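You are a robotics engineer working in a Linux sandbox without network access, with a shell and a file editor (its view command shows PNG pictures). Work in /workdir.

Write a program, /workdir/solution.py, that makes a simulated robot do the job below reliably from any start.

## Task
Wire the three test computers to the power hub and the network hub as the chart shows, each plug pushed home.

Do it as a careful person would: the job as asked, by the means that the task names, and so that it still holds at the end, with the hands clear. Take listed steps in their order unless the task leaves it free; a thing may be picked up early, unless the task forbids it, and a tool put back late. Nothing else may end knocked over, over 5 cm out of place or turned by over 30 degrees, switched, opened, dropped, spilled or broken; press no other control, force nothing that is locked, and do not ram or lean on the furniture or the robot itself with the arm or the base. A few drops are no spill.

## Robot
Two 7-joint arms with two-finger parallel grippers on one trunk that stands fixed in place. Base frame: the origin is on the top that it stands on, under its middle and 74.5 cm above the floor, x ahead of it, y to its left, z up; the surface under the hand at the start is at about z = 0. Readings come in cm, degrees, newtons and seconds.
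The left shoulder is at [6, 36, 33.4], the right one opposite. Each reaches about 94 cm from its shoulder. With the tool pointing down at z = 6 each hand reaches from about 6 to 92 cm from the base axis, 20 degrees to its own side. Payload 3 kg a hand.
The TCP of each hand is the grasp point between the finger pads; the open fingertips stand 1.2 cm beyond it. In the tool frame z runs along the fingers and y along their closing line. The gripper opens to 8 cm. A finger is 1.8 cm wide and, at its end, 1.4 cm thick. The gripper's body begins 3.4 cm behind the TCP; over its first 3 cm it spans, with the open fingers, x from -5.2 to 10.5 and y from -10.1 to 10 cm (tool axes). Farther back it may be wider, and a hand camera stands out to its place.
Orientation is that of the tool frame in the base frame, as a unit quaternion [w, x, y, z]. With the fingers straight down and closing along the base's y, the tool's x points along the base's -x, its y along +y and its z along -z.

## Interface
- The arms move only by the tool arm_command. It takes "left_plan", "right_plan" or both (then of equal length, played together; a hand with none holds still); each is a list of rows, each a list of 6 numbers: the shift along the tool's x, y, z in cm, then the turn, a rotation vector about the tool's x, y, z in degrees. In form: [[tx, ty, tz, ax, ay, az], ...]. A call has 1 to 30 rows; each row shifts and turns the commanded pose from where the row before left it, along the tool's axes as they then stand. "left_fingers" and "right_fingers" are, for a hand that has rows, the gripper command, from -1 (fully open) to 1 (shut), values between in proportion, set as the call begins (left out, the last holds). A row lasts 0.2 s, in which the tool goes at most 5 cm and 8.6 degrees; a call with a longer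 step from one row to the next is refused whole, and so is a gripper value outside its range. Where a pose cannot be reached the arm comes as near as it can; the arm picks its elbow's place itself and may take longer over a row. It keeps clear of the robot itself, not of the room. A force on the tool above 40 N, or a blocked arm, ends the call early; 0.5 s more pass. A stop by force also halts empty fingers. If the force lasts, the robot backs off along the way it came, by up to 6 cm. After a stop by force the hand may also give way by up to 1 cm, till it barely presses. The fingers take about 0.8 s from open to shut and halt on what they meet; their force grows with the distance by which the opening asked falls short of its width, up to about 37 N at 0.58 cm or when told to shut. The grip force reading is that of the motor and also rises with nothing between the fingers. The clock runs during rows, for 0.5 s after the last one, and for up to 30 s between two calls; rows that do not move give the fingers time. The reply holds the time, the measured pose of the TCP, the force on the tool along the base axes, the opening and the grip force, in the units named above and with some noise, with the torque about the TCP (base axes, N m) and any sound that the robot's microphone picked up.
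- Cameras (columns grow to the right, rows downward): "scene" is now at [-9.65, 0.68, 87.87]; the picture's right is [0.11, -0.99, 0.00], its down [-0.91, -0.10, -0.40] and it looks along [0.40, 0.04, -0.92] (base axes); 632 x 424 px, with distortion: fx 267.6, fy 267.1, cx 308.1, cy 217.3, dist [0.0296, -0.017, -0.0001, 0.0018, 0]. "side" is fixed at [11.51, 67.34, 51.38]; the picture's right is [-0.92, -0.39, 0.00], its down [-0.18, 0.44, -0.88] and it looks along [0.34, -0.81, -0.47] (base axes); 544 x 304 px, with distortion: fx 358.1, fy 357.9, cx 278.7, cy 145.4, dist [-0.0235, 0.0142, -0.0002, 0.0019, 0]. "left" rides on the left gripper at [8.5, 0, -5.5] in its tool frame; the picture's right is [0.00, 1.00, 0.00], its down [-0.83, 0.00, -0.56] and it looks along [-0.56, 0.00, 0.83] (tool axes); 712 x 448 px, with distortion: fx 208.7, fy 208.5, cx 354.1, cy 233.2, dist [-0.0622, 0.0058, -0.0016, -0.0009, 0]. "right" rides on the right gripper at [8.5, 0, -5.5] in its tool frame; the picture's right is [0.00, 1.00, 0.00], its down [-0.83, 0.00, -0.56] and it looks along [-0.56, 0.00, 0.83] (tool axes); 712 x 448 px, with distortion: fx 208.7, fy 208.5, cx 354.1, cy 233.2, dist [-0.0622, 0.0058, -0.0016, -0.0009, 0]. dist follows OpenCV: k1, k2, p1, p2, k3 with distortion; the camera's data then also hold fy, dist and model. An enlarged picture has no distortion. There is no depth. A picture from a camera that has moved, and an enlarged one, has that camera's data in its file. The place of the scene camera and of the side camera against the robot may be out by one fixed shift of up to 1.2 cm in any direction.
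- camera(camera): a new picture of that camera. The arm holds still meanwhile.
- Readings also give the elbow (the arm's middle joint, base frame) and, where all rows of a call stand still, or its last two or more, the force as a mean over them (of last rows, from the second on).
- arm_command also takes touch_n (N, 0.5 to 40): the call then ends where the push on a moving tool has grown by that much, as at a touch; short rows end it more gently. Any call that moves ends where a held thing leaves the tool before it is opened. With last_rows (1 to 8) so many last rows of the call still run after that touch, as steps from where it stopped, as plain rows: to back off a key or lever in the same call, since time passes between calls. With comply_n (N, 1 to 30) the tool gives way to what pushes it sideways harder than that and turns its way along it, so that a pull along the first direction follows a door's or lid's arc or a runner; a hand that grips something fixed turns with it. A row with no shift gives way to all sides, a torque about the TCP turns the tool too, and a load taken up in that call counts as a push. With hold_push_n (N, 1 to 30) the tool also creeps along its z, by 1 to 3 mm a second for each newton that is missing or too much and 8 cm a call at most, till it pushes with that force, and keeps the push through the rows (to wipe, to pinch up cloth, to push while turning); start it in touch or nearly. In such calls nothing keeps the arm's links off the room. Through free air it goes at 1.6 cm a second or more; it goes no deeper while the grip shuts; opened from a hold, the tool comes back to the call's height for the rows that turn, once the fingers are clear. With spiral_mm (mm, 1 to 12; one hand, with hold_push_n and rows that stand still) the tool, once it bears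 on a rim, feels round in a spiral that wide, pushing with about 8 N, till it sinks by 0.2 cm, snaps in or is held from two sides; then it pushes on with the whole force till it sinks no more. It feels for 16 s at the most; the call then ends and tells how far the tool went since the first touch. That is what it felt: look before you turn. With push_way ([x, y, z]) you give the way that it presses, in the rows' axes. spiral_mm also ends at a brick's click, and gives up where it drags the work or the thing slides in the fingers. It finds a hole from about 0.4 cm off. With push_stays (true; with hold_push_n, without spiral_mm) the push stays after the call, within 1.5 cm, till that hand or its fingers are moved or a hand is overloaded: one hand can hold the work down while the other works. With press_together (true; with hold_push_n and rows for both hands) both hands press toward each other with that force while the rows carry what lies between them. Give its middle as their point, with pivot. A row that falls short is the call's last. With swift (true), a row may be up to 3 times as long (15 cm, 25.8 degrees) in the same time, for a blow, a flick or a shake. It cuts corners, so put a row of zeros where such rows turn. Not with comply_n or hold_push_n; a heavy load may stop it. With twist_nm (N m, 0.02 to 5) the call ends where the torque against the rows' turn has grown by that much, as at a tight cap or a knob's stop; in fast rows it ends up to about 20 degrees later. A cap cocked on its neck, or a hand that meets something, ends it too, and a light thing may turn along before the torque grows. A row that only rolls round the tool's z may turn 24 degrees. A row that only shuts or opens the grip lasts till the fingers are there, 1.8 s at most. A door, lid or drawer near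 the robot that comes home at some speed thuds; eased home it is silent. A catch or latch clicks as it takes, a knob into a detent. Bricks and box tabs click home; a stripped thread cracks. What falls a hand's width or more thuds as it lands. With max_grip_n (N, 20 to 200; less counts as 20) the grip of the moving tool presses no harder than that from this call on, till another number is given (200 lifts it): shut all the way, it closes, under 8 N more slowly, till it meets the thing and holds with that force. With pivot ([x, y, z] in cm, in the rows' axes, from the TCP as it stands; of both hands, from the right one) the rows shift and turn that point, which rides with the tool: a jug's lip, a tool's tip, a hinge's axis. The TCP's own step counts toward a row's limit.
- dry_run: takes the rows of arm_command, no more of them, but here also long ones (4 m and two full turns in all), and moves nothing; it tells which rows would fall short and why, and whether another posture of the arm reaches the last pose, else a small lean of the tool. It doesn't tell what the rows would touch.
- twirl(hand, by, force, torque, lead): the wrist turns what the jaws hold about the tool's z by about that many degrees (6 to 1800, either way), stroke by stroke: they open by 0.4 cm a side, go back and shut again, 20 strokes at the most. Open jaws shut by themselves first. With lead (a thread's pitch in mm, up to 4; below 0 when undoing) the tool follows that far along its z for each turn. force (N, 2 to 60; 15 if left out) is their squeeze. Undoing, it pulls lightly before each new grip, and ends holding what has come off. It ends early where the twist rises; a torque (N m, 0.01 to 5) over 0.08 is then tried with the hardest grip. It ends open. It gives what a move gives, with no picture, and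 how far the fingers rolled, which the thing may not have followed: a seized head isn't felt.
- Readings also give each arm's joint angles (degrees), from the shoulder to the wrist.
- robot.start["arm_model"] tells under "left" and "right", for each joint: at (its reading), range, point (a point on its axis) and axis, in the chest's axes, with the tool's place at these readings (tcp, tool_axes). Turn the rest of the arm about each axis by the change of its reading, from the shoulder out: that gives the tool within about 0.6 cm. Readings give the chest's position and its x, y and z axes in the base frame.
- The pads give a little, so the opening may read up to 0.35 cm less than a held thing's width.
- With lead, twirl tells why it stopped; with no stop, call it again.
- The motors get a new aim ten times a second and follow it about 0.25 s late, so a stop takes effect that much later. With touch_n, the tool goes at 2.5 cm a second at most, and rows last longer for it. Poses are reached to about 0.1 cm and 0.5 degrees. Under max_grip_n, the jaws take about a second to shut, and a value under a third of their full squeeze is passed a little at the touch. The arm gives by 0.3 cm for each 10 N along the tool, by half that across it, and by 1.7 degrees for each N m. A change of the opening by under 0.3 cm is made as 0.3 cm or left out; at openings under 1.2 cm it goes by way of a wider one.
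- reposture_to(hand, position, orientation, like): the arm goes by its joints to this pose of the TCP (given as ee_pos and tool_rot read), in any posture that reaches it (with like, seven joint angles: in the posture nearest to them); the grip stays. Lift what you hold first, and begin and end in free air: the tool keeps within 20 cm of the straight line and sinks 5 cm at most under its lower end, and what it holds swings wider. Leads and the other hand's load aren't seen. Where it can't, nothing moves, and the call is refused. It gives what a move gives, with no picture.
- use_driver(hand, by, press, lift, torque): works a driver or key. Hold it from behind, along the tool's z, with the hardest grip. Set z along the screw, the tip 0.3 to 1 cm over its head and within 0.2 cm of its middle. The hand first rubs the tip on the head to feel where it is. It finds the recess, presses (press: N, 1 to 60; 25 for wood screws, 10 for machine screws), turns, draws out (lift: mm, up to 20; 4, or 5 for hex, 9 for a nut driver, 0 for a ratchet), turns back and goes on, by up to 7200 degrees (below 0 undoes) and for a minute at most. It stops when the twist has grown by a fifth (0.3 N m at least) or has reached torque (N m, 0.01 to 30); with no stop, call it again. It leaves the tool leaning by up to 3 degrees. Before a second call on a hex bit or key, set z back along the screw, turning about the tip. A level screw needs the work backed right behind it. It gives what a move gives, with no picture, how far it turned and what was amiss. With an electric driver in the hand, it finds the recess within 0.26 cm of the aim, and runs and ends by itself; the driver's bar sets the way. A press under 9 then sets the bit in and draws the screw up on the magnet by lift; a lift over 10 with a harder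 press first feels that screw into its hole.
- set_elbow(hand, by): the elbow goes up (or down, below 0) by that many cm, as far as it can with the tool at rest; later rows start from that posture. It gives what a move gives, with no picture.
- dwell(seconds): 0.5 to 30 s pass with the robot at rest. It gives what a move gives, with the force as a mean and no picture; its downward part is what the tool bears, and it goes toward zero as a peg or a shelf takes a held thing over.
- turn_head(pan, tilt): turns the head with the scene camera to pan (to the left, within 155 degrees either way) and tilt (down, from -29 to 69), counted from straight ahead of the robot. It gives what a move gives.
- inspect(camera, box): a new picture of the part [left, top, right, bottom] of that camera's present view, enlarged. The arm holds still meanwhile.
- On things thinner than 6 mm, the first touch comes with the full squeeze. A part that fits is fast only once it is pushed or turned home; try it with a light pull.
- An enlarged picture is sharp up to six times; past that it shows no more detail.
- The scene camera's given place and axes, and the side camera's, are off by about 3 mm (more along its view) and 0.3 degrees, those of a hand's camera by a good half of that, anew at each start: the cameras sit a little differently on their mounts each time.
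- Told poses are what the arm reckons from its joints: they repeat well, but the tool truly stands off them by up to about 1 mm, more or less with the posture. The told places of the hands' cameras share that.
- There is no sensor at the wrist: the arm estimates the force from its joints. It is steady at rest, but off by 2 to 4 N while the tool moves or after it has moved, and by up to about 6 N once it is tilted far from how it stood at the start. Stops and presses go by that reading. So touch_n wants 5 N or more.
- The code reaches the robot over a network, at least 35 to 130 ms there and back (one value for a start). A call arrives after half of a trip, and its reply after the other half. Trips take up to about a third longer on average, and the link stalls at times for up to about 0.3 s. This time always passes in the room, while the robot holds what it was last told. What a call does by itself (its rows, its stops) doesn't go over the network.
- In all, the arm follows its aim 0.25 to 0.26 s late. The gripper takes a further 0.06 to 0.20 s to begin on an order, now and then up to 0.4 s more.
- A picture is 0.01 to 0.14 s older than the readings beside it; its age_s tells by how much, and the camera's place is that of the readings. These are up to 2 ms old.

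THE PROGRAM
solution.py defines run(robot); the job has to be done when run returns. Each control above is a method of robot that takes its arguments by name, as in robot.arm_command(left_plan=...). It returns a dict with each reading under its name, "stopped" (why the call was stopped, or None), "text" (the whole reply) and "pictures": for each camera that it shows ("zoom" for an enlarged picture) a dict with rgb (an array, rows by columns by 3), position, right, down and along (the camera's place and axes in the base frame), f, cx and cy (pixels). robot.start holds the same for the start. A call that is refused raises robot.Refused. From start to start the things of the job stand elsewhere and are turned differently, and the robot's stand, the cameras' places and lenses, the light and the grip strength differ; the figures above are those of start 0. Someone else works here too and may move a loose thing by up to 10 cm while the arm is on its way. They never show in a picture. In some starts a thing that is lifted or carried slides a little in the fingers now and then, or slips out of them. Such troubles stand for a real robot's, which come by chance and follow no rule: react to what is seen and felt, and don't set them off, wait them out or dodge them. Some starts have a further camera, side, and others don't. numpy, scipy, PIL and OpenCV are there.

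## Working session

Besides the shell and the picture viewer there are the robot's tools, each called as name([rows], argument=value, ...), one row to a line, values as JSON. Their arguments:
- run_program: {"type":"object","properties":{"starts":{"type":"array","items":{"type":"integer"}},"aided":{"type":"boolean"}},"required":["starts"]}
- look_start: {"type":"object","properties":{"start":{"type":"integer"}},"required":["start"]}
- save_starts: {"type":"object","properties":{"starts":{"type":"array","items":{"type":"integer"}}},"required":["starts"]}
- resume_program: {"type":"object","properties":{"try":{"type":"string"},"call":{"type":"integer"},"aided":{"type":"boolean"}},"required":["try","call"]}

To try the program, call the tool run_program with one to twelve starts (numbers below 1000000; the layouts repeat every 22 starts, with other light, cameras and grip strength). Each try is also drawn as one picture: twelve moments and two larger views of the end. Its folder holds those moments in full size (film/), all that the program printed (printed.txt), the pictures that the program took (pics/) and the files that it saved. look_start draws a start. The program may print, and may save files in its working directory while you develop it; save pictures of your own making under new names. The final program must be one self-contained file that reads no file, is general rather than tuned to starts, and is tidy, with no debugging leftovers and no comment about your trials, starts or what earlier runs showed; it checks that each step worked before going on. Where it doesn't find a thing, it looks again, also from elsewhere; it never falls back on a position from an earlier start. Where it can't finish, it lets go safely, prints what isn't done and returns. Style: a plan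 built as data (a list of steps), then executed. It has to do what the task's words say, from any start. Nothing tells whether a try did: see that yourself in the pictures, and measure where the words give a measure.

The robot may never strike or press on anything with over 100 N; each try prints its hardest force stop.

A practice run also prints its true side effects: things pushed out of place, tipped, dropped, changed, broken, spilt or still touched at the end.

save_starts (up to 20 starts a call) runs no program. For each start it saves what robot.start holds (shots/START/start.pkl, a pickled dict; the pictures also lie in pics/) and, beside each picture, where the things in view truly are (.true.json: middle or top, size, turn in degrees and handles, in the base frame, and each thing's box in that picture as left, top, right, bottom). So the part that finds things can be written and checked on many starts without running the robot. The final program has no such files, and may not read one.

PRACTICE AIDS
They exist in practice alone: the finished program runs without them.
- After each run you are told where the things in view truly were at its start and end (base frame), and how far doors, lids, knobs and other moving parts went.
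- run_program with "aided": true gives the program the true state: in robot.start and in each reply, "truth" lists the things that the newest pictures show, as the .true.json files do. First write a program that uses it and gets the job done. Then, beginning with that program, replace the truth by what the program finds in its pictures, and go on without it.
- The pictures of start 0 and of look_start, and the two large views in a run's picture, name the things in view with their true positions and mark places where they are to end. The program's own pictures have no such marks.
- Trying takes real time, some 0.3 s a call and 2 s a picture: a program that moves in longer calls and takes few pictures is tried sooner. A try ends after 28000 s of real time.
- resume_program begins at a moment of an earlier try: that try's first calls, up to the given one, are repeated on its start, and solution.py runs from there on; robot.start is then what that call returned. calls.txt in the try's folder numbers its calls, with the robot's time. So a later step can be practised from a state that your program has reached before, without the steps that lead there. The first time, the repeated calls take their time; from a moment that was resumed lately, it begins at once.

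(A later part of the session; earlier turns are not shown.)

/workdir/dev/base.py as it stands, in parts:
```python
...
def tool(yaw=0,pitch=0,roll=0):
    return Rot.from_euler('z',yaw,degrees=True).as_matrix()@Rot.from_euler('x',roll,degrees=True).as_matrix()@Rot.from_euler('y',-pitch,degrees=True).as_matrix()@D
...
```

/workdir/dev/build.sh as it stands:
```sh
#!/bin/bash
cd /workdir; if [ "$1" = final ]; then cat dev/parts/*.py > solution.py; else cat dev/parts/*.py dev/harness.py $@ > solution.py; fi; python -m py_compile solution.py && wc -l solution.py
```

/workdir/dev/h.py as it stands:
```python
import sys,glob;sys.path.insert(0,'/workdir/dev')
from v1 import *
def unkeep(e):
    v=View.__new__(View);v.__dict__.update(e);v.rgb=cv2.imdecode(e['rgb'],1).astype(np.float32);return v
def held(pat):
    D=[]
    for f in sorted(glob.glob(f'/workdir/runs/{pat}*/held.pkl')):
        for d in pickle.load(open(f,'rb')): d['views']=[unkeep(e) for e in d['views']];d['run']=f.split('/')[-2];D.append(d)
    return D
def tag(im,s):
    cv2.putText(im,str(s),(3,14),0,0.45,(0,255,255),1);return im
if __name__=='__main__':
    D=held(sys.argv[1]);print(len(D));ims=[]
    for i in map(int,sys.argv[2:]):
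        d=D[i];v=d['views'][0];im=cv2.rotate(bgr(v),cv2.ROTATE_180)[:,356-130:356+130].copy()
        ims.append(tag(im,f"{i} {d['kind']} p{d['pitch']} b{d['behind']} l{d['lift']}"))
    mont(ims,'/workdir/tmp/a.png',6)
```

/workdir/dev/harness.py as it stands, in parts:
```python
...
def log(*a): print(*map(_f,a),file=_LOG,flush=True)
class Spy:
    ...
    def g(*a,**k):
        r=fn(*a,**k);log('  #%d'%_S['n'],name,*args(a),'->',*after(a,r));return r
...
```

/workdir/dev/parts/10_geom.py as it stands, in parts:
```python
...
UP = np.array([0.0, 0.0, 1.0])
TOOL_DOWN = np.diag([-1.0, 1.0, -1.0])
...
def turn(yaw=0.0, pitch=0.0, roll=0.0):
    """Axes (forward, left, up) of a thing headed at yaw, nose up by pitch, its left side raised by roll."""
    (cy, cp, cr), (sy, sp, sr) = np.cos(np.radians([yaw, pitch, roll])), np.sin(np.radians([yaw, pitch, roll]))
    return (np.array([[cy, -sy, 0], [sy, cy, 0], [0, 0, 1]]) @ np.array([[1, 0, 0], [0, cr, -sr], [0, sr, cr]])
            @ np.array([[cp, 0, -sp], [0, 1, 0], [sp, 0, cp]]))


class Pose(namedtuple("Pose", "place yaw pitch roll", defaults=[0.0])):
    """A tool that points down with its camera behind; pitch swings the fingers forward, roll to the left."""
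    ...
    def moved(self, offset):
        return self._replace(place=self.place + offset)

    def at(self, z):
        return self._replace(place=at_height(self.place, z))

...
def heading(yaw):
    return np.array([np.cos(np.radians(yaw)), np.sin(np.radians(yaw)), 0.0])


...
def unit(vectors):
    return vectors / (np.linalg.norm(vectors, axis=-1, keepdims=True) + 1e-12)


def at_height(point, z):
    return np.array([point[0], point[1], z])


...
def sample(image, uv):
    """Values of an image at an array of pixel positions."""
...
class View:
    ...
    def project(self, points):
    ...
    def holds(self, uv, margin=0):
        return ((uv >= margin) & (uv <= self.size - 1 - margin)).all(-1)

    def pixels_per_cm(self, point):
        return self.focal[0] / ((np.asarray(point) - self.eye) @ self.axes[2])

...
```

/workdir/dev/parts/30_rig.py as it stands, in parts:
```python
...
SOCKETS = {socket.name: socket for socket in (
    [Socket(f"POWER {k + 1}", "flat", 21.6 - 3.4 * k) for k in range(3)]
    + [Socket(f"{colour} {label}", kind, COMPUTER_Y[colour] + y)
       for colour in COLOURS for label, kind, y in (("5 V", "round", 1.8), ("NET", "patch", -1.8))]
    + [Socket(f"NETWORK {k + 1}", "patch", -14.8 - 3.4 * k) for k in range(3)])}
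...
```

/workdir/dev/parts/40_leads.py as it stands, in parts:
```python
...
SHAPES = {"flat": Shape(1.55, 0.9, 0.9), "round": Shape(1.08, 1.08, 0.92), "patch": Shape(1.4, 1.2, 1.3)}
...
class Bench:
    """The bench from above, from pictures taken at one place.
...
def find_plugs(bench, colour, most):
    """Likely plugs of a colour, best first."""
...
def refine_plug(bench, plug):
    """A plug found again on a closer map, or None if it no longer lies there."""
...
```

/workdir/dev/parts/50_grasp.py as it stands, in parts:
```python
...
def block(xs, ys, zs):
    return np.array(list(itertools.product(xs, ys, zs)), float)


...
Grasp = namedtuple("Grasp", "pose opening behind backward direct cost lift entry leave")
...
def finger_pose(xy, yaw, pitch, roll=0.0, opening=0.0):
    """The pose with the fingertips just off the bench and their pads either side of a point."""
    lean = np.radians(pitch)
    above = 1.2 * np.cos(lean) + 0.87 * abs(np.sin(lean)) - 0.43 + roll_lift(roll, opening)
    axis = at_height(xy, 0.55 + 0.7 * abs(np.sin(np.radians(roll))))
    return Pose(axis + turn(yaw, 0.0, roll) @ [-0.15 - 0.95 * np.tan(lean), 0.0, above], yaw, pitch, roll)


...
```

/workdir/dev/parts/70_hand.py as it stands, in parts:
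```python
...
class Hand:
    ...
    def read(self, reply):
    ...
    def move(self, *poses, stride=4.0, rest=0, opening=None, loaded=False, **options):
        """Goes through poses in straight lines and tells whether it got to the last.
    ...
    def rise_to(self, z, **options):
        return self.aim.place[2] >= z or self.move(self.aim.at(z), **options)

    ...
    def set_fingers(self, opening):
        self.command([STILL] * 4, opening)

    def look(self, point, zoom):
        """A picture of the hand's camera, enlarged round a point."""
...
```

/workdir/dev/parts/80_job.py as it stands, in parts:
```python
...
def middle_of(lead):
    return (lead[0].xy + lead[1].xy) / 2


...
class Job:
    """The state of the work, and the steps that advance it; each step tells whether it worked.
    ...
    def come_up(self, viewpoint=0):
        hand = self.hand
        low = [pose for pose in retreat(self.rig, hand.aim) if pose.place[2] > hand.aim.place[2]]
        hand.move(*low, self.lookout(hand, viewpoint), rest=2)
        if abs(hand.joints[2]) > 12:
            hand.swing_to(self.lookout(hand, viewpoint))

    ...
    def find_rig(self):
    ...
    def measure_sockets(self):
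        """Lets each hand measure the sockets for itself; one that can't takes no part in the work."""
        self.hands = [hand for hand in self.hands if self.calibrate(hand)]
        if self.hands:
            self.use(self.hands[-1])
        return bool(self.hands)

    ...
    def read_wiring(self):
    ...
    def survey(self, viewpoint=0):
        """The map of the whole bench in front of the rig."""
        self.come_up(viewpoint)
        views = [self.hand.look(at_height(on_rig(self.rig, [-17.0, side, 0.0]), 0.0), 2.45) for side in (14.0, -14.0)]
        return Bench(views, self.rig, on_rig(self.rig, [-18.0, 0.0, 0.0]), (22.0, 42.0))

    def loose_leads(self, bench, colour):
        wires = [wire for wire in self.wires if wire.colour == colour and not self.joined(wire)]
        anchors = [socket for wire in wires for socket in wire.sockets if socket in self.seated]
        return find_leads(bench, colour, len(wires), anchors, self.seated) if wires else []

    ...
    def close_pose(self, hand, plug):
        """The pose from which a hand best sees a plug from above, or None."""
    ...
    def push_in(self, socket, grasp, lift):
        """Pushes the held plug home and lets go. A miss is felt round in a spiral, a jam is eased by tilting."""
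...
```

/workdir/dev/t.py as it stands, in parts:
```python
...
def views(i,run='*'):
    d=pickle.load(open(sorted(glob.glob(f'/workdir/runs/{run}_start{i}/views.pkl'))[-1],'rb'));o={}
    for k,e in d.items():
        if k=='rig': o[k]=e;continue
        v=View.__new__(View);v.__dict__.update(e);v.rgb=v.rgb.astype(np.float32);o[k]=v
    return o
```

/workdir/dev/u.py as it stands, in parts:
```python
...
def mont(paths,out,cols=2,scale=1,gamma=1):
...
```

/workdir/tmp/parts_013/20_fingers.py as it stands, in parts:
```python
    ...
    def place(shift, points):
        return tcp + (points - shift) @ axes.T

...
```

View /workdir/tmp/a.png

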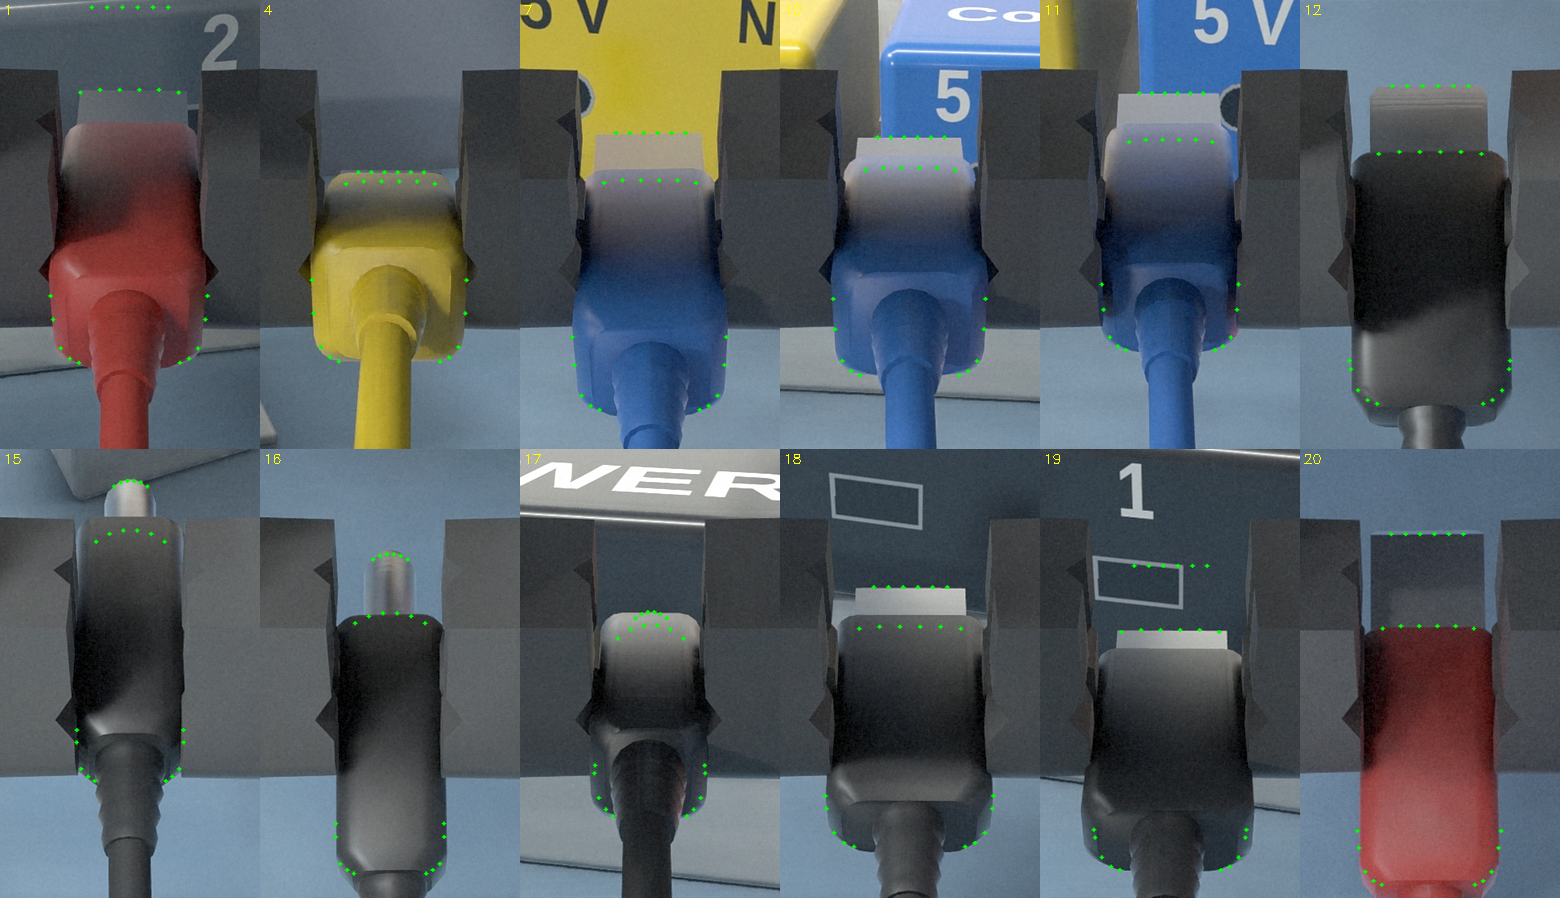

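```bash
cd /workdir && cat > dev/parts/55_grip.py <<'E'


# ------------------------------------------------------------------ how a plug sits in the fingers

Section = namedtuple("Section", "x half_width half_height corner")
SECTIONS = {"patch": (Section(2.6, 0.585, 0.41, 0.03), Section(1.3, 0.69, 0.58, 0.25), Section(-1.0, 0.7, 0.6, 0.3)),
            "flat": (Section(2.2, 0.6, 0.225, 0.03), Section(1.3, 0.76, 0.43, 0.25), Section(-1.0, 0.775, 0.45, 0.3)),
            "round": (Section(2.2, 0.26, 0.26, 0.26), Section(1.3, 0.53, 0.53, 0.53), Section(-1.0, 0.54, 0.54, 0.54))}


def section_edge(section, angles):
    """Points on the edge of a cross-section of a plug, at angles from its top, and the edge's direction there."""
    ways = np.stack([np.sin(np.radians(angles)), np.cos(np.radians(angles))], 1)
    core = np.array([section.half_width, section.half_height]) - section.corner
    points = ways * np.array([section.half_width, section.half_height]) * 1.5
    for _ in range(8):
        out = points - np.clip(points, -core, core)
        points = points - unit(ways * (core + section.corner)) * (np.linalg.norm(out, axis=1, keepdims=True) - section.corner)
    out = unit(points - np.clip(points, -core, core))
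    return np.column_stack([np.full(len(points), section.x), points]), np.column_stack([0 * out[:, 0], out[:, 1], -out[:, 0]])


def held_outline(kind):
    """The edges of a held plug that the hand's camera sees: the top of its tip, its brow, and its heels."""
    tip, brow, heel = SECTIONS[kind]
    top, heels = np.linspace(-42, 42, 8), np.linspace(80, 145, 6)
    edges = section_edge(tip, top * 0.85), section_edge(brow, top), section_edge(heel, np.append(heels, -heels))
    return [np.concatenate(part) for part in zip(*edges)]


def edge_strengths(view, blur):
    sigma = blur * view.pixels_per_cm(view.tcp)
    down, right = np.gradient(cv2.GaussianBlur(np.sqrt(view.rgb), (0, 0), sigma) * sigma, axis=(0, 1))
    return np.dstack([(a * b).mean(-1) for a, b in ((right, right), (right, down), (down, down))]).astype(np.float32)


def grip_match(view, slopes, kind, grips):
    """How well the outline of a plug fits a picture of the hand for each of many grips."""
    axes = view.tool @ TOOL_DOWN @ Rotation.from_euler("y", grips[:, 2:], degrees=True).as_matrix()
    middles = view.tcp + axes[..., 0] * grips[:, :1] + axes[..., 2] * grips[:, 1:2]
    points, tangents = held_outline(kind)
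    uv, on = (view.project(middles[:, None] + p @ axes.transpose(0, 2, 1)) for p in (points, points + 0.01 * tangents))
    x, y = np.moveaxis(unit(on - uv), -1, 0)
    xx, xy, yy = np.moveaxis(sample(slopes, uv), -1, 0)
    across = np.sqrt(np.abs(y * y * xx - 2 * x * y * xy + x * x * yy))
    along = np.sqrt(np.abs(x * x * xx + 2 * x * y * xy + y * y * yy))
    step = np.maximum(across - along, 0) * view.holds(uv)
    match = step / (step + 0.15)
    match[uv[:, 3, 1] < uv[:, 11, 1] + 2, :8] = 0.35
    return match
E
cat > dev/h2.py <<'E'
import sys;sys.path.insert(0,'/workdir/dev')
from h import *
import time,solution as S
def nominal(d):
    p=finger_pose(np.zeros(2),0.,d['pitch']).place
    return np.array([d['behind']-p[0],SHAPES[d['kind']].height/2-p[2]-d['lift'],d['pitch']],float)
def draw(v,kind,g,im,col):
    axes=v.tool@TOOL_DOWN@turn(0,-g[2]);m=v.tcp+axes@[g[0],0,g[1]]
    for a in v.project(m+held_outline(kind)[0]@axes.T): cv2.circle(im,tuple(np.round(a*16).astype(int)),20,col,-1,cv2.LINE_AA,4)
def grid(g,far,across,pitches):
    B=block(far,across,pitches);e=np.radians(37-g[2]-B[:,2]);t=np.radians(B[:,2])
    x=g[0]*np.cos(t)+g[1]*np.sin(t);z=-g[0]*np.sin(t)*-1*0+g[1]*np.cos(t)+g[0]*np.sin(t);x=g[0]*np.cos(t)-g[1]*np.sin(t)
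    return np.stack([x+B[:,0]*np.cos(e)+B[:,1]*np.sin(e),z-B[:,0]*np.sin(e)+B[:,1]*np.cos(e),g[2]+B[:,2]],1)
if __name__=='__main__':
    from scipy.optimize import minimize
    D=held('016');ims=[]
    for kind in SECTIONS:
        E=[(d,v,edge_strengths(v,0.03),edge_strengths(v,0.015)) for i,d in enumerate(D) if d['kind']==kind and i not in (34,37,22) and d['pitch']>-20 for v in d['views']]
        t,b,h=S.SECTIONS[kind];rd=kind=='round'
        def setp(p):
            S.SECTIONS[kind]=(t._replace(x=p[0]),b._replace(x=p[1],corner=p[2]),h._replace(x=p[3],corner=min(p[4],h.half_height)))if not rd else (t._replace(x=p[0]),b._replace(x=p[1],corner=min(p[2],b.half_height)),h._replace(x=p[3],corner=min(p[4],h.half_height)))
        p=np.array([t.x,b.x,b.corner,h.x,h.corner,0,0])
        for k in (2,3):
            def f(p):
                setp(p);r=0
                for e in E:
                    G=grid(nominal(e[0])+[p[5],p[6],0],[0],np.arange(-.1,.11,.02),[-1,0,1]);r+=grip_match(e[1],e[k],kind,G).mean(1).max()
                return -r/len(E)+0.3*(p[5]**2+p[6]**2)+0.3*(p[0]-t.x)**2
            r=minimize(f,p,method='Nelder-Mead',options=dict(initial_simplex=p+np.vstack([np.zeros(7),0.08*np.eye(7)]),maxfev=250));p=r.x
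            print(kind,np.round(p,2),r.fun)
        setp(p)
        for e in E[::2][:4]:
            G=grid(nominal(e[0])+[p[5],p[6],0],[0],np.arange(-.1,.11,.02),[-1,0,1]);g=G[grip_match(e[1],e[3],kind,G).mean(1).argmax()]
            im=bgr(e[1]).copy();draw(e[1],kind,g,im,(0,255,0));ims.append(cv2.rotate(im,cv2.ROTATE_180)[:,356-130:356+130].copy())
    mont(ims,'/workdir/tmp/a.png',6)
E
dev/build.sh; time python dev/h2.py
```

```text
1648 solution.py
patch [ 2.59  1.36  0.31 -1.    0.29 -0.05 -0.02] -0.7108897549941151
patch [ 2.6   1.39  0.36 -1.    0.29 -0.1  -0.03] -0.6199465628206554
flat [ 2.19  1.45  0.27 -1.03  0.34 -0.15  0.04] -0.7255035447596566
flat [ 2.17  1.49  0.34 -1.06  0.33 -0.22  0.06] -0.6028453245710358
round [ 2.21  1.32  0.65 -0.96  0.58 -0.05 -0.15] -0.6253182175870774
round [ 2.21  1.33  0.69 -0.93  0.58 -0.06 -0.18] -0.517169544305598
real	0m51.115s
user	0m43.525s
sys	0m1.274s
```

View /workdir/tmp/a.png

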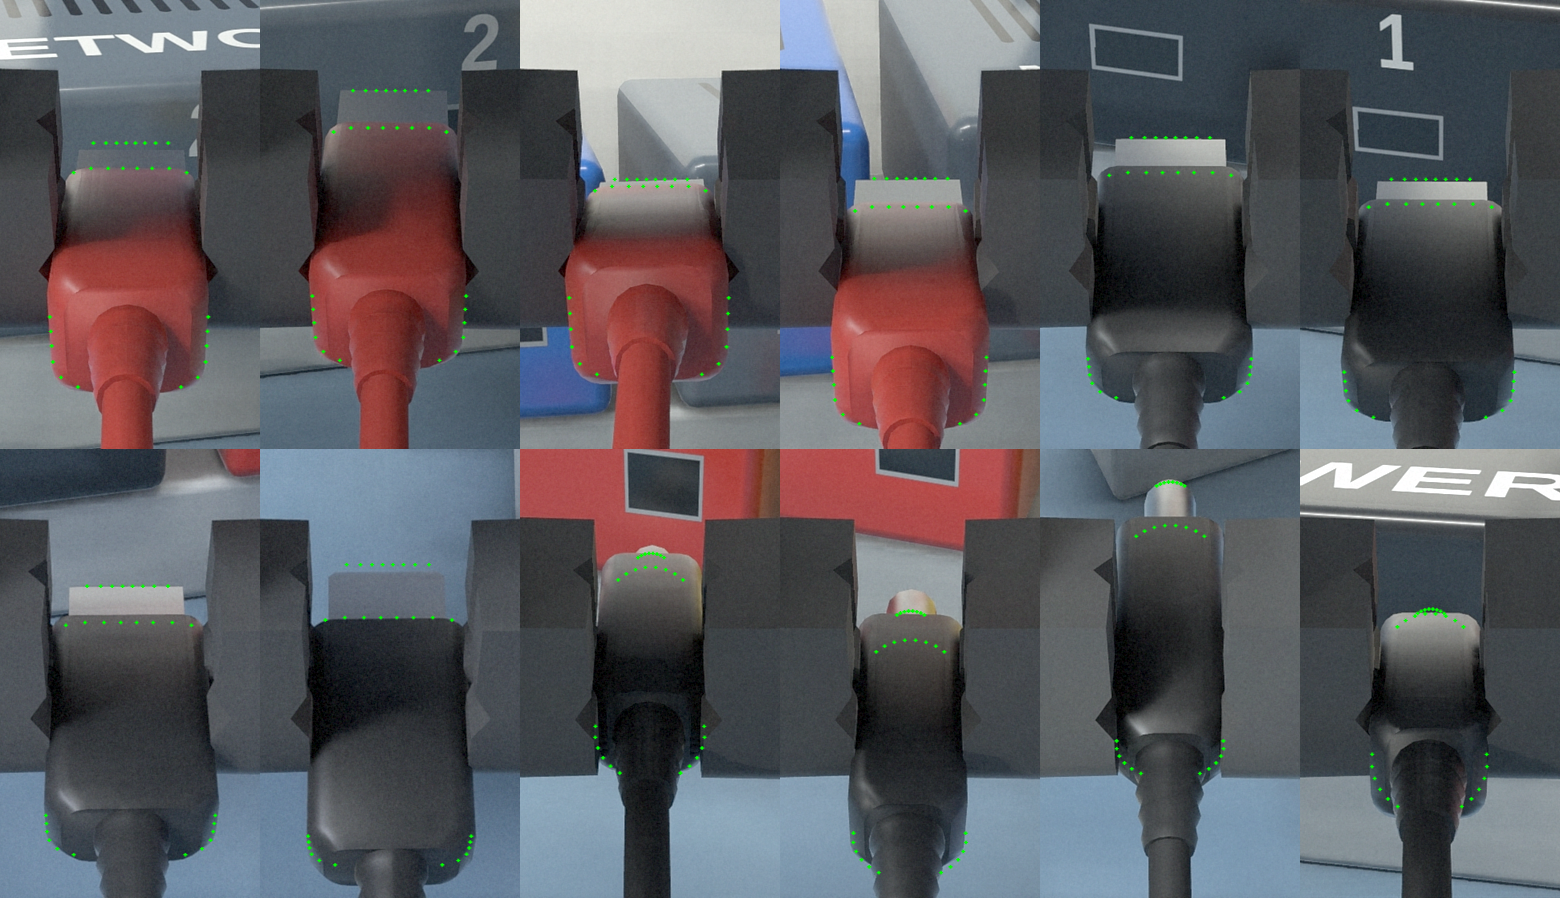

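```bash
cd /workdir && cat > dev/h3.py <<'E'
from h2 import *
D=held('016');ims=[]
init={'patch':[2.6,.585,.41,.03, 1.35,.69,.58,.28, -1.0,.7,.6,.3],'flat':[2.2,.6,.225,.03, 1.4,.76,.45,.25, -1.05,.775,.45,.3],'round':[2.3,.26,.26,.26, 1.35,.53,.54,.27, -1.05,.54,.54,.27]}
for kind in SECTIONS:
    E=[(d,v,{b:edge_strengths(v,b) for b in (0.04,0.025,0.015)}) for i,d in enumerate(D) if d['kind']==kind and i not in (34,37,22) and d['pitch']>-20 for v in d['views']]
    p=np.array(init[kind]);p0=p.copy()
    def setp(p): S.SECTIONS[kind]=tuple(Section(*p[k:k+3],min(p[k+3],p[k+2],p[k+1])) for k in (0,4,8))
    for blur in (0.04,0.04,0.025,0.025,0.015,0.015):
        setp(p);G=[]
        for e in E:
            g0=nominal(e[0]);B=block(np.arange(-.3,.31,.03),np.arange(-.2,.21,.02),np.arange(-3,3.1,0.75))
            s=grip_match(e[1],e[2][blur],kind,g0+B).mean(1)-0.015*((B/[.1,.07,1.2])**2).sum(1);G.append(g0+B[s.argmax()])
        for k in (0,2,4,5,6,7,8,9,10,11):
            best=[]
            for dl in np.linspace(-1,1,7)*blur*2:
                q=p.copy();q[k]+=dl;setp(q)
                best.append((np.mean([grip_match(e[1],e[2][blur],kind,g[None]).mean() for e,g in zip(E,G)])-0.3*((q-p0)**2).sum(),dl))
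            p[k]+=max(best)[1]
        R=np.array(G)-[nominal(e[0]) for e in E]
    print(kind,np.round(p,2).tolist(),'%.2f'%max(best)[0],np.round(R.mean(0),2),np.round(R.std(0),2));setp(p)
    for e,g in list(zip(E,G))[::2][:6]:
        im=bgr(e[1]).copy();draw(e[1],kind,g,im,(0,255,0));ims.append(cv2.rotate(im,cv2.ROTATE_180)[20:420,356-110:356+110].copy())
mont(ims,'/workdir/tmp/a.png',6)
E
cd dev && time python h3.py
```

```text
patch [2.6, 0.58, 0.41, 0.03, 1.35, 0.69, 0.58, 0.28, -1.0, 0.7, 0.6, 0.3] 0.65 [-0.04 -0.03  0.49] [0.09 0.05 0.94]
flat [2.2, 0.6, 0.22, 0.03, 1.4, 0.76, 0.45, 0.25, -1.05, 0.78, 0.45, 0.3] 0.63 [-0.1  -0.04  1.  ] [0.06 0.04 1.2 ]
round [2.3, 0.26, 0.26, 0.26, 1.35, 0.53, 0.54, 0.27, -1.05, 0.54, 0.54, 0.27] 0.53 [-0.08 -0.06  0.48] [0.07 0.06 0.88]
real	1m2.971s
user	0m49.334s
sys	0m1.871s
```

View /workdir/tmp/a.png

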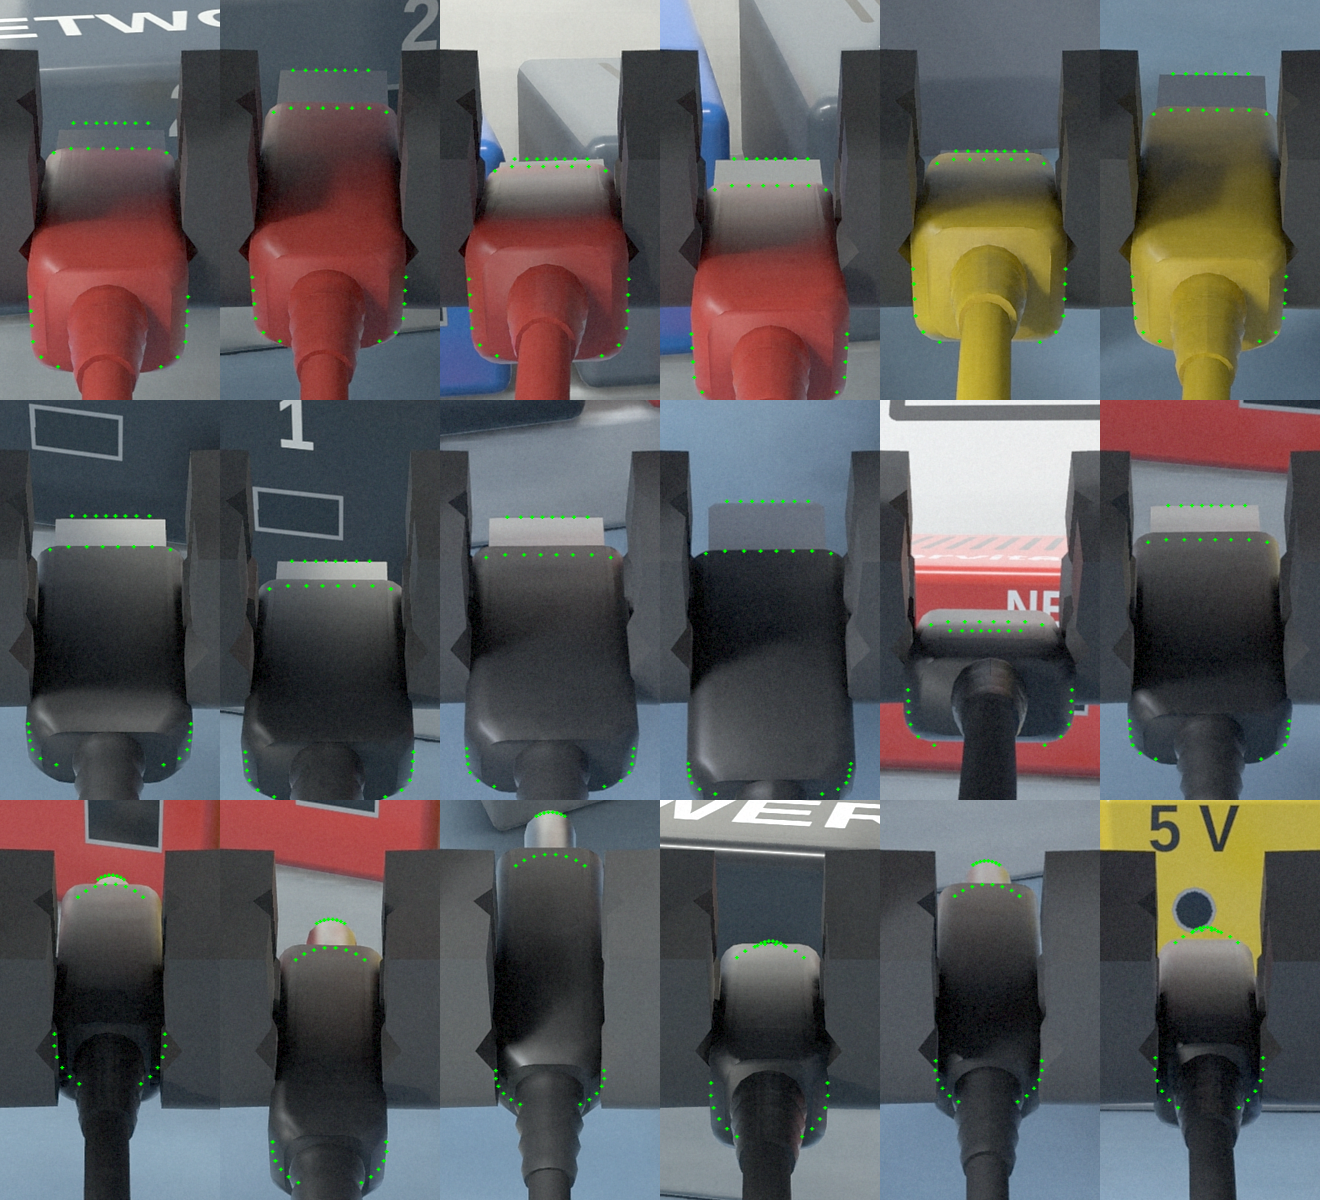

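```bash
cd /workdir/dev && head -12 t.py | cut -c1-200; sed -i 's/S\.SECTIONS/SECTIONS/g; s/,solution as S//' h2.py h3.py && time python h3.py
```

```text
import sys,glob,pickle,json
sys.path.insert(0,'/workdir/dev')
from u import load,mont,survey
for _f in sorted(glob.glob('/workdir/dev/parts/*.py')): exec(compile(open(_f).read(),_f,'exec'))
np.set_printoptions(precision=3,suppress=True,linewidth=170)
def bgr(v,g=0.7): return np.ascontiguousarray(((np.clip(v.rgb if hasattr(v,'rgb') else v,0,255)[...,::-1]/255.)**g*255).astype(np.uint8))
def dots(im,uv,col=(0,255,0),r=1):
    for p in np.reshape(uv,(-1,2)): cv2.circle(im,(int(p[0]*16),int(p[1]*16)),r*12,col,-1,cv2.LINE_AA,4)
    return im
def views(i,run='*'):
    d=pickle.load(open(sorted(glob.glob(f'/workdir/runs/{run}_start{i}/views.pkl'))[-1],'rb'));o={}
    for k,e in d.items():
patch [2.54, 0.58, 0.41, 0.03, 1.38, 0.72, 0.58, 0.28, -1.02, 0.69, 0.63, 0.29] 0.72 [-0.02 -0.03  0.52] [0.07 0.04 0.65]
flat [2.18, 0.6, 0.22, 0.03, 1.36, 0.8, 0.45, 0.24, -1.12, 0.77, 0.44, 0.37] 0.76 [-0.09 -0.06  0.69] [0.07 0.03 0.37]
round [2.3, 0.26, 0.26, 0.26, 1.35, 0.57, 0.54, 0.26, -1.04, 0.52, 0.57, 0.26] 0.71 [-0.04 -0.05  1.66] [0.06 0.06 1.21]
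real	0m55.693s
user	0m47.012s
sys	0m1.653s
```

View /workdir/tmp/a.png

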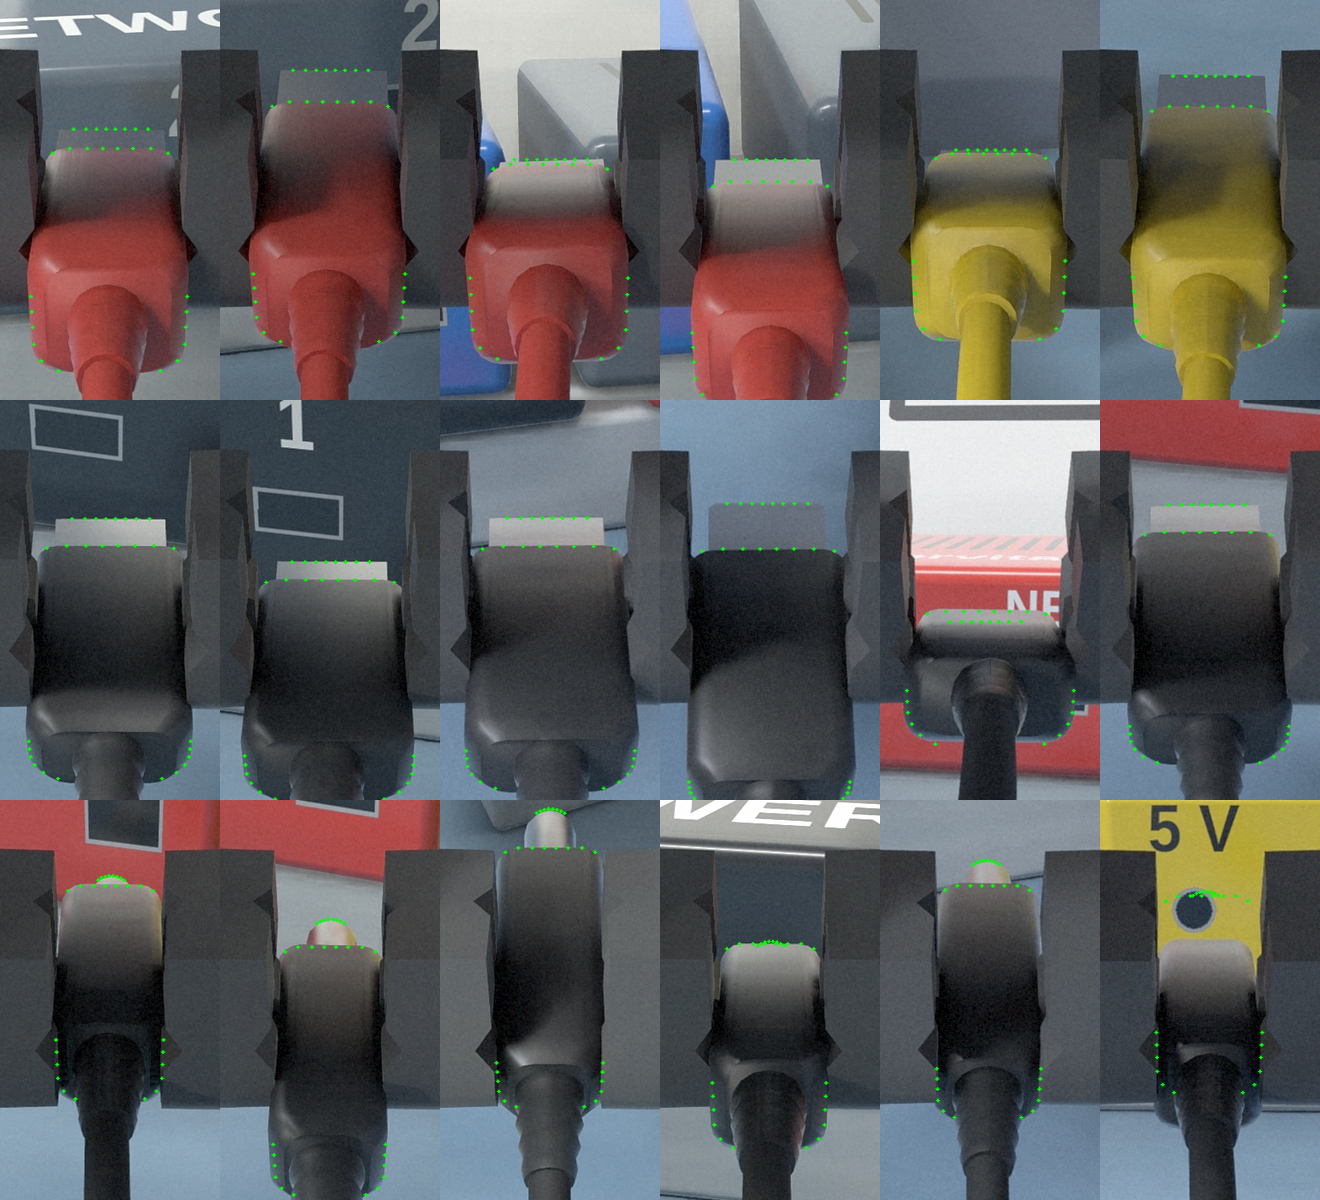

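```bash
cd /workdir && cat > dev/parts/55_grip.py <<'E'


# ------------------------------------------------------------------ how a plug sits in the fingers

Section = namedtuple("Section", "x half_width half_height corner")
SECTIONS = {"patch": (Section(2.54, 0.58, 0.41, 0.03), Section(1.38, 0.72, 0.58, 0.28), Section(-1.02, 0.69, 0.63, 0.29)),
            "flat": (Section(2.18, 0.6, 0.22, 0.03), Section(1.36, 0.8, 0.45, 0.24), Section(-1.12, 0.77, 0.44, 0.37)),
            "round": (Section(2.3, 0.26, 0.26, 0.26), Section(1.35, 0.57, 0.54, 0.26), Section(-1.04, 0.52, 0.57, 0.26))}
SIGHT = 37.0


def section_edge(section, angles):
    """Points on the edge of a cross-section of a plug, at angles from its top, and the edge's direction there."""
    half = np.array([section.half_width, section.half_height])
    ways = half * np.stack([np.sin(np.radians(angles)), np.cos(np.radians(angles))], 1)
    points = 1.5 * ways
    for _ in range(8):
        out = points - np.clip(points, section.corner - half, half - section.corner)
        points = points - unit(ways) * (np.linalg.norm(out, axis=1, keepdims=True) - section.corner)
    return np.insert(points, 0, section.x, 1), np.cross(np.insert(unit(out), 0, 0.0, 1), [1.0, 0.0, 0.0])


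def held_outline(kind):
    """The edges of a held plug that the hand's camera sees: 6 points on its tip, 10 on its brow and 12 on its heel."""
    angles = np.linspace(-36, 36, 6), np.linspace(-46, 46, 10), np.outer([1, -1], np.linspace(80, 145, 6)).ravel()
    return [np.concatenate(part) for part in zip(*map(section_edge, SECTIONS[kind], angles))]


def edge_match(view, uv, ways, blur):
    """How clearly a picture of the hand has edges that run through pixels in given directions, from 0 to 1."""
    sigma = blur * view.pixels_per_cm(view.tcp)
    down, right = np.gradient(cv2.GaussianBlur(np.sqrt(view.rgb), (0, 0), sigma) * sigma, axis=(0, 1))
    slopes = np.dstack([(a * b).mean(-1) for a, b in ((right, right), (right, down), (down, down))])
    (x, y), (xx, xy, yy) = np.moveaxis(ways, -1, 0), np.moveaxis(sample(slopes.astype(np.float32), uv), -1, 0)
    across = np.sqrt(np.abs(y * y * xx - 2 * x * y * xy + x * x * yy))
    along = np.sqrt(np.abs(x * x * xx + 2 * x * y * xy + y * y * yy))
    step = np.maximum(across - along, 0) * view.holds(uv)
    return step / (step + 0.15)


def grip_match(views, kind, grips, blur):
    """How well each grip fits like pictures of the hand; the plug's edges are in all, the background's are not."""
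    view, (points, tangents) = views[0], held_outline(kind)
    axes = view.tool @ TOOL_DOWN @ Rotation.from_euler("y", grips[:, 2:], degrees=True).as_matrix()
    middles = view.tcp + axes[..., 0] * grips[:, :1] + axes[..., 2] * grips[:, 1:2]
    uv, on = (view.project(middles[:, None] + p @ axes.transpose(0, 2, 1)) for p in (points, points + 0.01 * tangents))
    match = np.min([edge_match(view, uv, unit(on - uv), blur) for view in views], 0)
    match[uv[:, 2, 1] < uv[:, 10, 1] + 3, :6] = 0.35
    return match.mean(1)


def grips_near(grip, far, across, pitches):
    """Grips that differ from one along the camera's line of sight, across it, and in pitch."""
    far, across, pitch = block(far, across, pitches).T
    middle = (grip[0] + 1j * grip[1]) * np.exp(1j * np.radians(pitch))
    middle += (far + 1j * across) * np.exp(1j * np.radians(grip[2] + pitch - SIGHT))
    return np.stack([middle.real, middle.imag, grip[2] + pitch], 1)


def measure_grip(views, kind, planned):
    """How a plug sits in the fingers, and how well that fits the pictures."""
    grip = np.array(planned)
    for blur, *ranges in ((0.03, np.arange(-1.2, 1.21, 0.3), np.arange(-1.3, 1.7, 0.04), np.arange(-24, 45, 1.2)),
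                          (0.015, np.arange(-0.48, 0.49, 0.06), np.arange(-0.08, 0.081, 0.01), np.arange(-4, 4.1, 0.33))):
        grips = grips_near(grip, *ranges)
        match = grip_match(views, kind, grips, blur)
        best = np.argmax(match - 0.02 * np.log1p(((grips - planned) / [0.15, 0.15, 3.0]) ** 2).sum(1))
        grip = grips[best]
    return grip, match[best]
E
cat > dev/h2.py <<'E'
import sys;sys.path.insert(0,'/workdir/dev')
from h import *
import time
def nominal(d):
    p=finger_pose(np.zeros(2),0.,d['pitch']).place
    return np.array([d['behind']-p[0],SHAPES[d['kind']].height/2-p[2]-d['lift'],d['pitch']],float)
def draw(v,kind,g,im,col):
    axes=v.tool@TOOL_DOWN@turn(0,-g[2]);m=v.tcp+axes@[g[0],0,g[1]]
    for a in v.project(m+held_outline(kind)[0]@axes.T): cv2.circle(im,tuple(np.round(a*16).astype(int)),20,col,-1,cv2.LINE_AA,4)
if __name__=='__main__':
    D=held('016');ims=[];rng=np.random.default_rng(0)
    for i,d in enumerate(D):
        t=time.time();g0=nominal(d);g,s=measure_grip(d['views'],d['kind'],g0);t=time.time()-t
        g1=g0+[rng.uniform(-.4,.4),rng.uniform(-.7,0),rng.uniform(-30,-8)];g2,s2=measure_grip(d['views'],d['kind'],g1)
        T=[t for t in d['truth'][0] if 'plug' in t['name'] and np.linalg.norm(np.array(t['centre'])-d['views'][0].tcp)<2]
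        print(i,d['kind'][0],d['colour'][:3],d['pitch'],np.round(g-g0,2),'%.2f'%s,np.round(g2-g0,2),'%.2f'%s2,T and T[0]['tilt'])
        if str(i) in sys.argv[1:]:
            v=d['views'][0];im=bgr(v).copy();draw(v,d['kind'],g,im,(0,255,0));draw(v,d['kind'],g2,im,(255,0,255))
            ims.append(tag(cv2.rotate(im,cv2.ROTATE_180)[:,356-130:356+130].copy(),i))
    print(t)
    if ims: mont(ims,'/workdir/tmp/a.png',6)
E
cd dev; time python h2.py
```

```text
0 p red 12 [-0.08 -0.07  0.95] 0.66 [-0.09 -0.06  0.98] 0.66 90
1 p red 4 [-0.12  0.02  1.16] 0.66 [-0.16  0.04  1.5 ] 0.67 90
2 p red 20 [-0.15  0.05  1.28] 0.67 [-0.14  0.05  1.24] 0.66 90
3 p red 12 [-0.17 -0.1   0.5 ] 0.69 [-0.11 -0.12  0.35] 0.68 90
4 p yel 20 [-0.1   0.05  0.95] 0.77 [-0.18  0.07  1.07] 0.78 90
5 p yel 4 [-0.08 -0.04  1.49] 0.70 [-0.13 -0.07  0.2 ] 0.69 90
6 p blu 20 [-0.05 -0.01  0.62] 0.79 [-0.08 -0.01  0.7 ] 0.79 []
7 p blu 4 [-0.02 -0.04  0.62] 0.76 [ 0.02 -0.07  0.46] 0.76 []
8 p blu 12 [ 0.   -0.11 -1.9 ] 0.71 [ 0.31 -0.36 -4.5 ] 0.76 []
9 p blu 20 [-0.18  0.03  0.29] 0.68 [ 0.22 -0.11 20.6 ] 0.64 []
10 p blu 12 [-0.1  -0.08  0.29] 0.69 [-0.06 -0.1  -0.01] 0.69 []
11 p blu 4 [ 0.07 -0.12  0.5 ] 0.64 [ 0.11 -0.17  0.16] 0.65 []
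12 f bla -28 [ 0.17 -0.32 -2.89] 0.61 [ 0.1  -0.32 -4.81] 0.60 90
13 r bla 4 [ 0.04 -0.05  1.7 ] 0.70 [ 0.03 -0.05  1.7 ] 0.70 90
14 r bla -4 [-0.    0.02  2.48] 0.71 [0.01 0.01 2.49] 0.71 90
15 r bla -15 [ 0.05 -0.05  4.01] 0.67 [ 0.16 -0.2   2.45] 0.64 90
16 r bla -28 [ 0.02 -0.28  3.68] 0.67 [-0.01 -0.21  4.32] 0.66 90
17 r bla 12 [ 0.02 -0.11 -0.04] 0.71 [-0.02 -0.09  0.05] 0.72 90
18 f bla -4 [-0.05 -0.14 -0.37] 0.76 [ 0.13 -0.59 -7.92] 0.65 91
19 f bla 4 [-0.09 -0.04  0.29] 0.77 [ 0.14 -0.25 -1.6 ] 0.73 91
20 p red -28 [-0.1  -0.33  0.71] 0.70 [-0.02 -0.5   0.01] 0.70 90
21 p red 20 [ 0.11 -0.08  0.83] 0.66 [ 0.1  -0.09  0.67] 0.66 90
22 p red -4 [-0.02 -0.2  -1.57] 0.68 [-0.23 -0.06 -1.4 ] 0.66 93
23 p red 12 [-0.1   0.04  0.95] 0.59 [-0.04 -0.01  0.32] 0.57 90
24 p red 4 [ 0.02 -0.02  1.49] 0.71 [ 0.01 -0.02  1.36] 0.71 90
25 p red -4 [ 0.19 -0.05 -0.58] 0.62 [ 0.22 -0.09 -0.95] 0.61 90
26 p yel -4 [ 0.05 -0.05  0.62] 0.65 [ 0.08 -0.07  0.61] 0.65 90
27 p yel 20 [ 0.18 -0.01 -0.37] 0.77 [ 0.19 -0.02 -0.42] 0.77 91
28 p blu 12 [-0.04  0.05  0.62] 0.67 [-0.06  0.07  1.  ] 0.67 []
29 p blu 28 [ 0.03 -0.    1.49] 0.59 [ 0.77 -0.38 -3.2 ] 0.63 []
30 f bla -4 [-0.18 -0.06  1.16] 0.80 [-0.15 -0.09  0.82] 0.80 90
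31 f bla -28 [-0.27 -0.17 -1.69] 0.67 [-0.28 -0.18 -1.99] 0.67 90
32 r bla -28 [ 0.15 -0.47  2.81] 0.66 [ 0.14 -0.45  2.86] 0.65 90
33 r bla -4 [-0.07 -0.01  1.82] 0.68 [ 0.19 -0.13  2.37] 0.69 91
34 r bla -4 [ 0.57 -0.52 19.49] 0.66 [ 0.55 -0.52 19.34] 0.66 108
35 f bla -15 [-0.21 -0.12 -1.57] 0.67 [-0.16 -0.19 -2.24] 0.66 90
36 f bla 28 [-0.07 -0.07  0.29] 0.54 [ 0.37 -0.19 -1.67] 0.52 90
37 f bla -15 [-0.08 -0.12  6.8 ] 0.62 [-0.07 -0.15  6.07] 0.63 99
38 f bla -4 [ 0.03 -0.01  1.49] 0.82 [ 0.16 -0.17 -0.09] 0.79 90
39 r bla 12 [ 0.01 -0.3   1.16] 0.72 [-0.26 -0.14  2.84] 0.70 89
40 r bla -4 [-0.05 -0.09  3.89] 0.74 [-0.1  -0.04  4.53] 0.74 88
0.7535710334777832
real	1m9.719s
user	0m53.568s
sys	0m3.018s
```

```bash
cd /workdir && python - <<'E'
p='dev/parts/55_grip.py';s=open(p).read()
s=s.replace("Section(2.3, 0.26, 0.26, 0.26), Section(1.35, 0.57, 0.54, 0.26), Section(-1.04, 0.52, 0.57, 0.26)","Section(2.36, 0.26, 0.26, 0.26), Section(1.39, 0.57, 0.54, 0.26), Section(-1.08, 0.52, 0.57, 0.26)")
open('/tmp/alt.py','w').write(s)
E
cat > dev/exp7.py <<'E'
def _run(robot):
    job=Job(robot);job.find_rig();job.hands=job.hands[1:];job.measure_sockets();job.read_wiring()
    hand=job.hand;data=[]
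    bench=job.survey()
    def relook(p):
        hand.rise_to(9.);hand.move(Pose(at_height(hand.aim.place,14),0.,0.))
        pose=job.close_pose(hand,p);mid=at_height(p.xy,0.);hand.move(pose,rest=1)
        b=Bench([hand.look(mid,2.4)],job.rig,mid,(12.,14.),0.05)
        q=min([x for x in find_plugs(b,p.colour,4) if x.score>0.5],key=lambda x:np.linalg.norm(x.xy-p.xy));q=refine_plug(b,q) or q
        log('plug',b,q,[(t['tilt'],t['foot_top_z']) for t in _S['truth'] if 'plug' in t['name'] and np.linalg.norm(np.array(t['centre'][:2])-q.xy)<1.5]);return q
    def take(g,op):
        hand.move(g.at(8),opening=op,rest=1);hand.move(g.moved(3*UP));hand.move(g,stride=0.3,touch_n=9.);hand.set_fingers(0.);log('  width',hand.opening)
    def test(p,socket=None):
        g=finger_pose(p.xy,p.yaw,4);take(g,2.5)
        if socket: log('INSERT',job.push_in(socket,Grasp(g,2.5,0.,False,True,0,0,None,None),hand.tcp[2]-g.place[2]))
        else: hand.set_fingers(2.5)
    for colour,mode,sock in (('red','relief','NETWORK 1'),('blue','body','blue NET'),('black','relief','POWER 2')):
        leads=job.loose_leads(bench,colour)
        lead=min(leads,key=lambda l:abs(middle_of(l)[1]-8))
        p=max(lead,key=lambda p:p.xy[1]);log('=====',colour,mode)
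        for k in range(2 if colour!='black' else 3):
            p=relook(p);f=heading(p.yaw)[:2]
            if mode=='relief':
                g=finger_pose(p.xy-2.45*f,p.yaw,4,-18.,1.1);take(g,1.1);r=38. if colour!='black' else 48.
            else:
                g=finger_pose(p.xy,p.yaw,4);take(g,2.5);r=65.
            z=1.5+10.3*np.sin(np.radians(r))-3.4*np.cos(np.radians(r))
            hand.move(g.at(z),stride=1.5);ok=hand.move(g.at(z)._replace(roll=r),rest=1,touch_n=12.);log('  rolled',ok,hand.opening)
            hand.set_fingers(3.0);hand.move(hand.aim.moved(5*turn(g.yaw,0,r)[:,2]),stride=2.)
            p=relook(p);test(p,SOCKETS[sock] if k==(1 if colour!='black' else 2) else None)
    job.come_up()
E
dev/build.sh dev/exp7.py
```

```text
1698 solution.py
```

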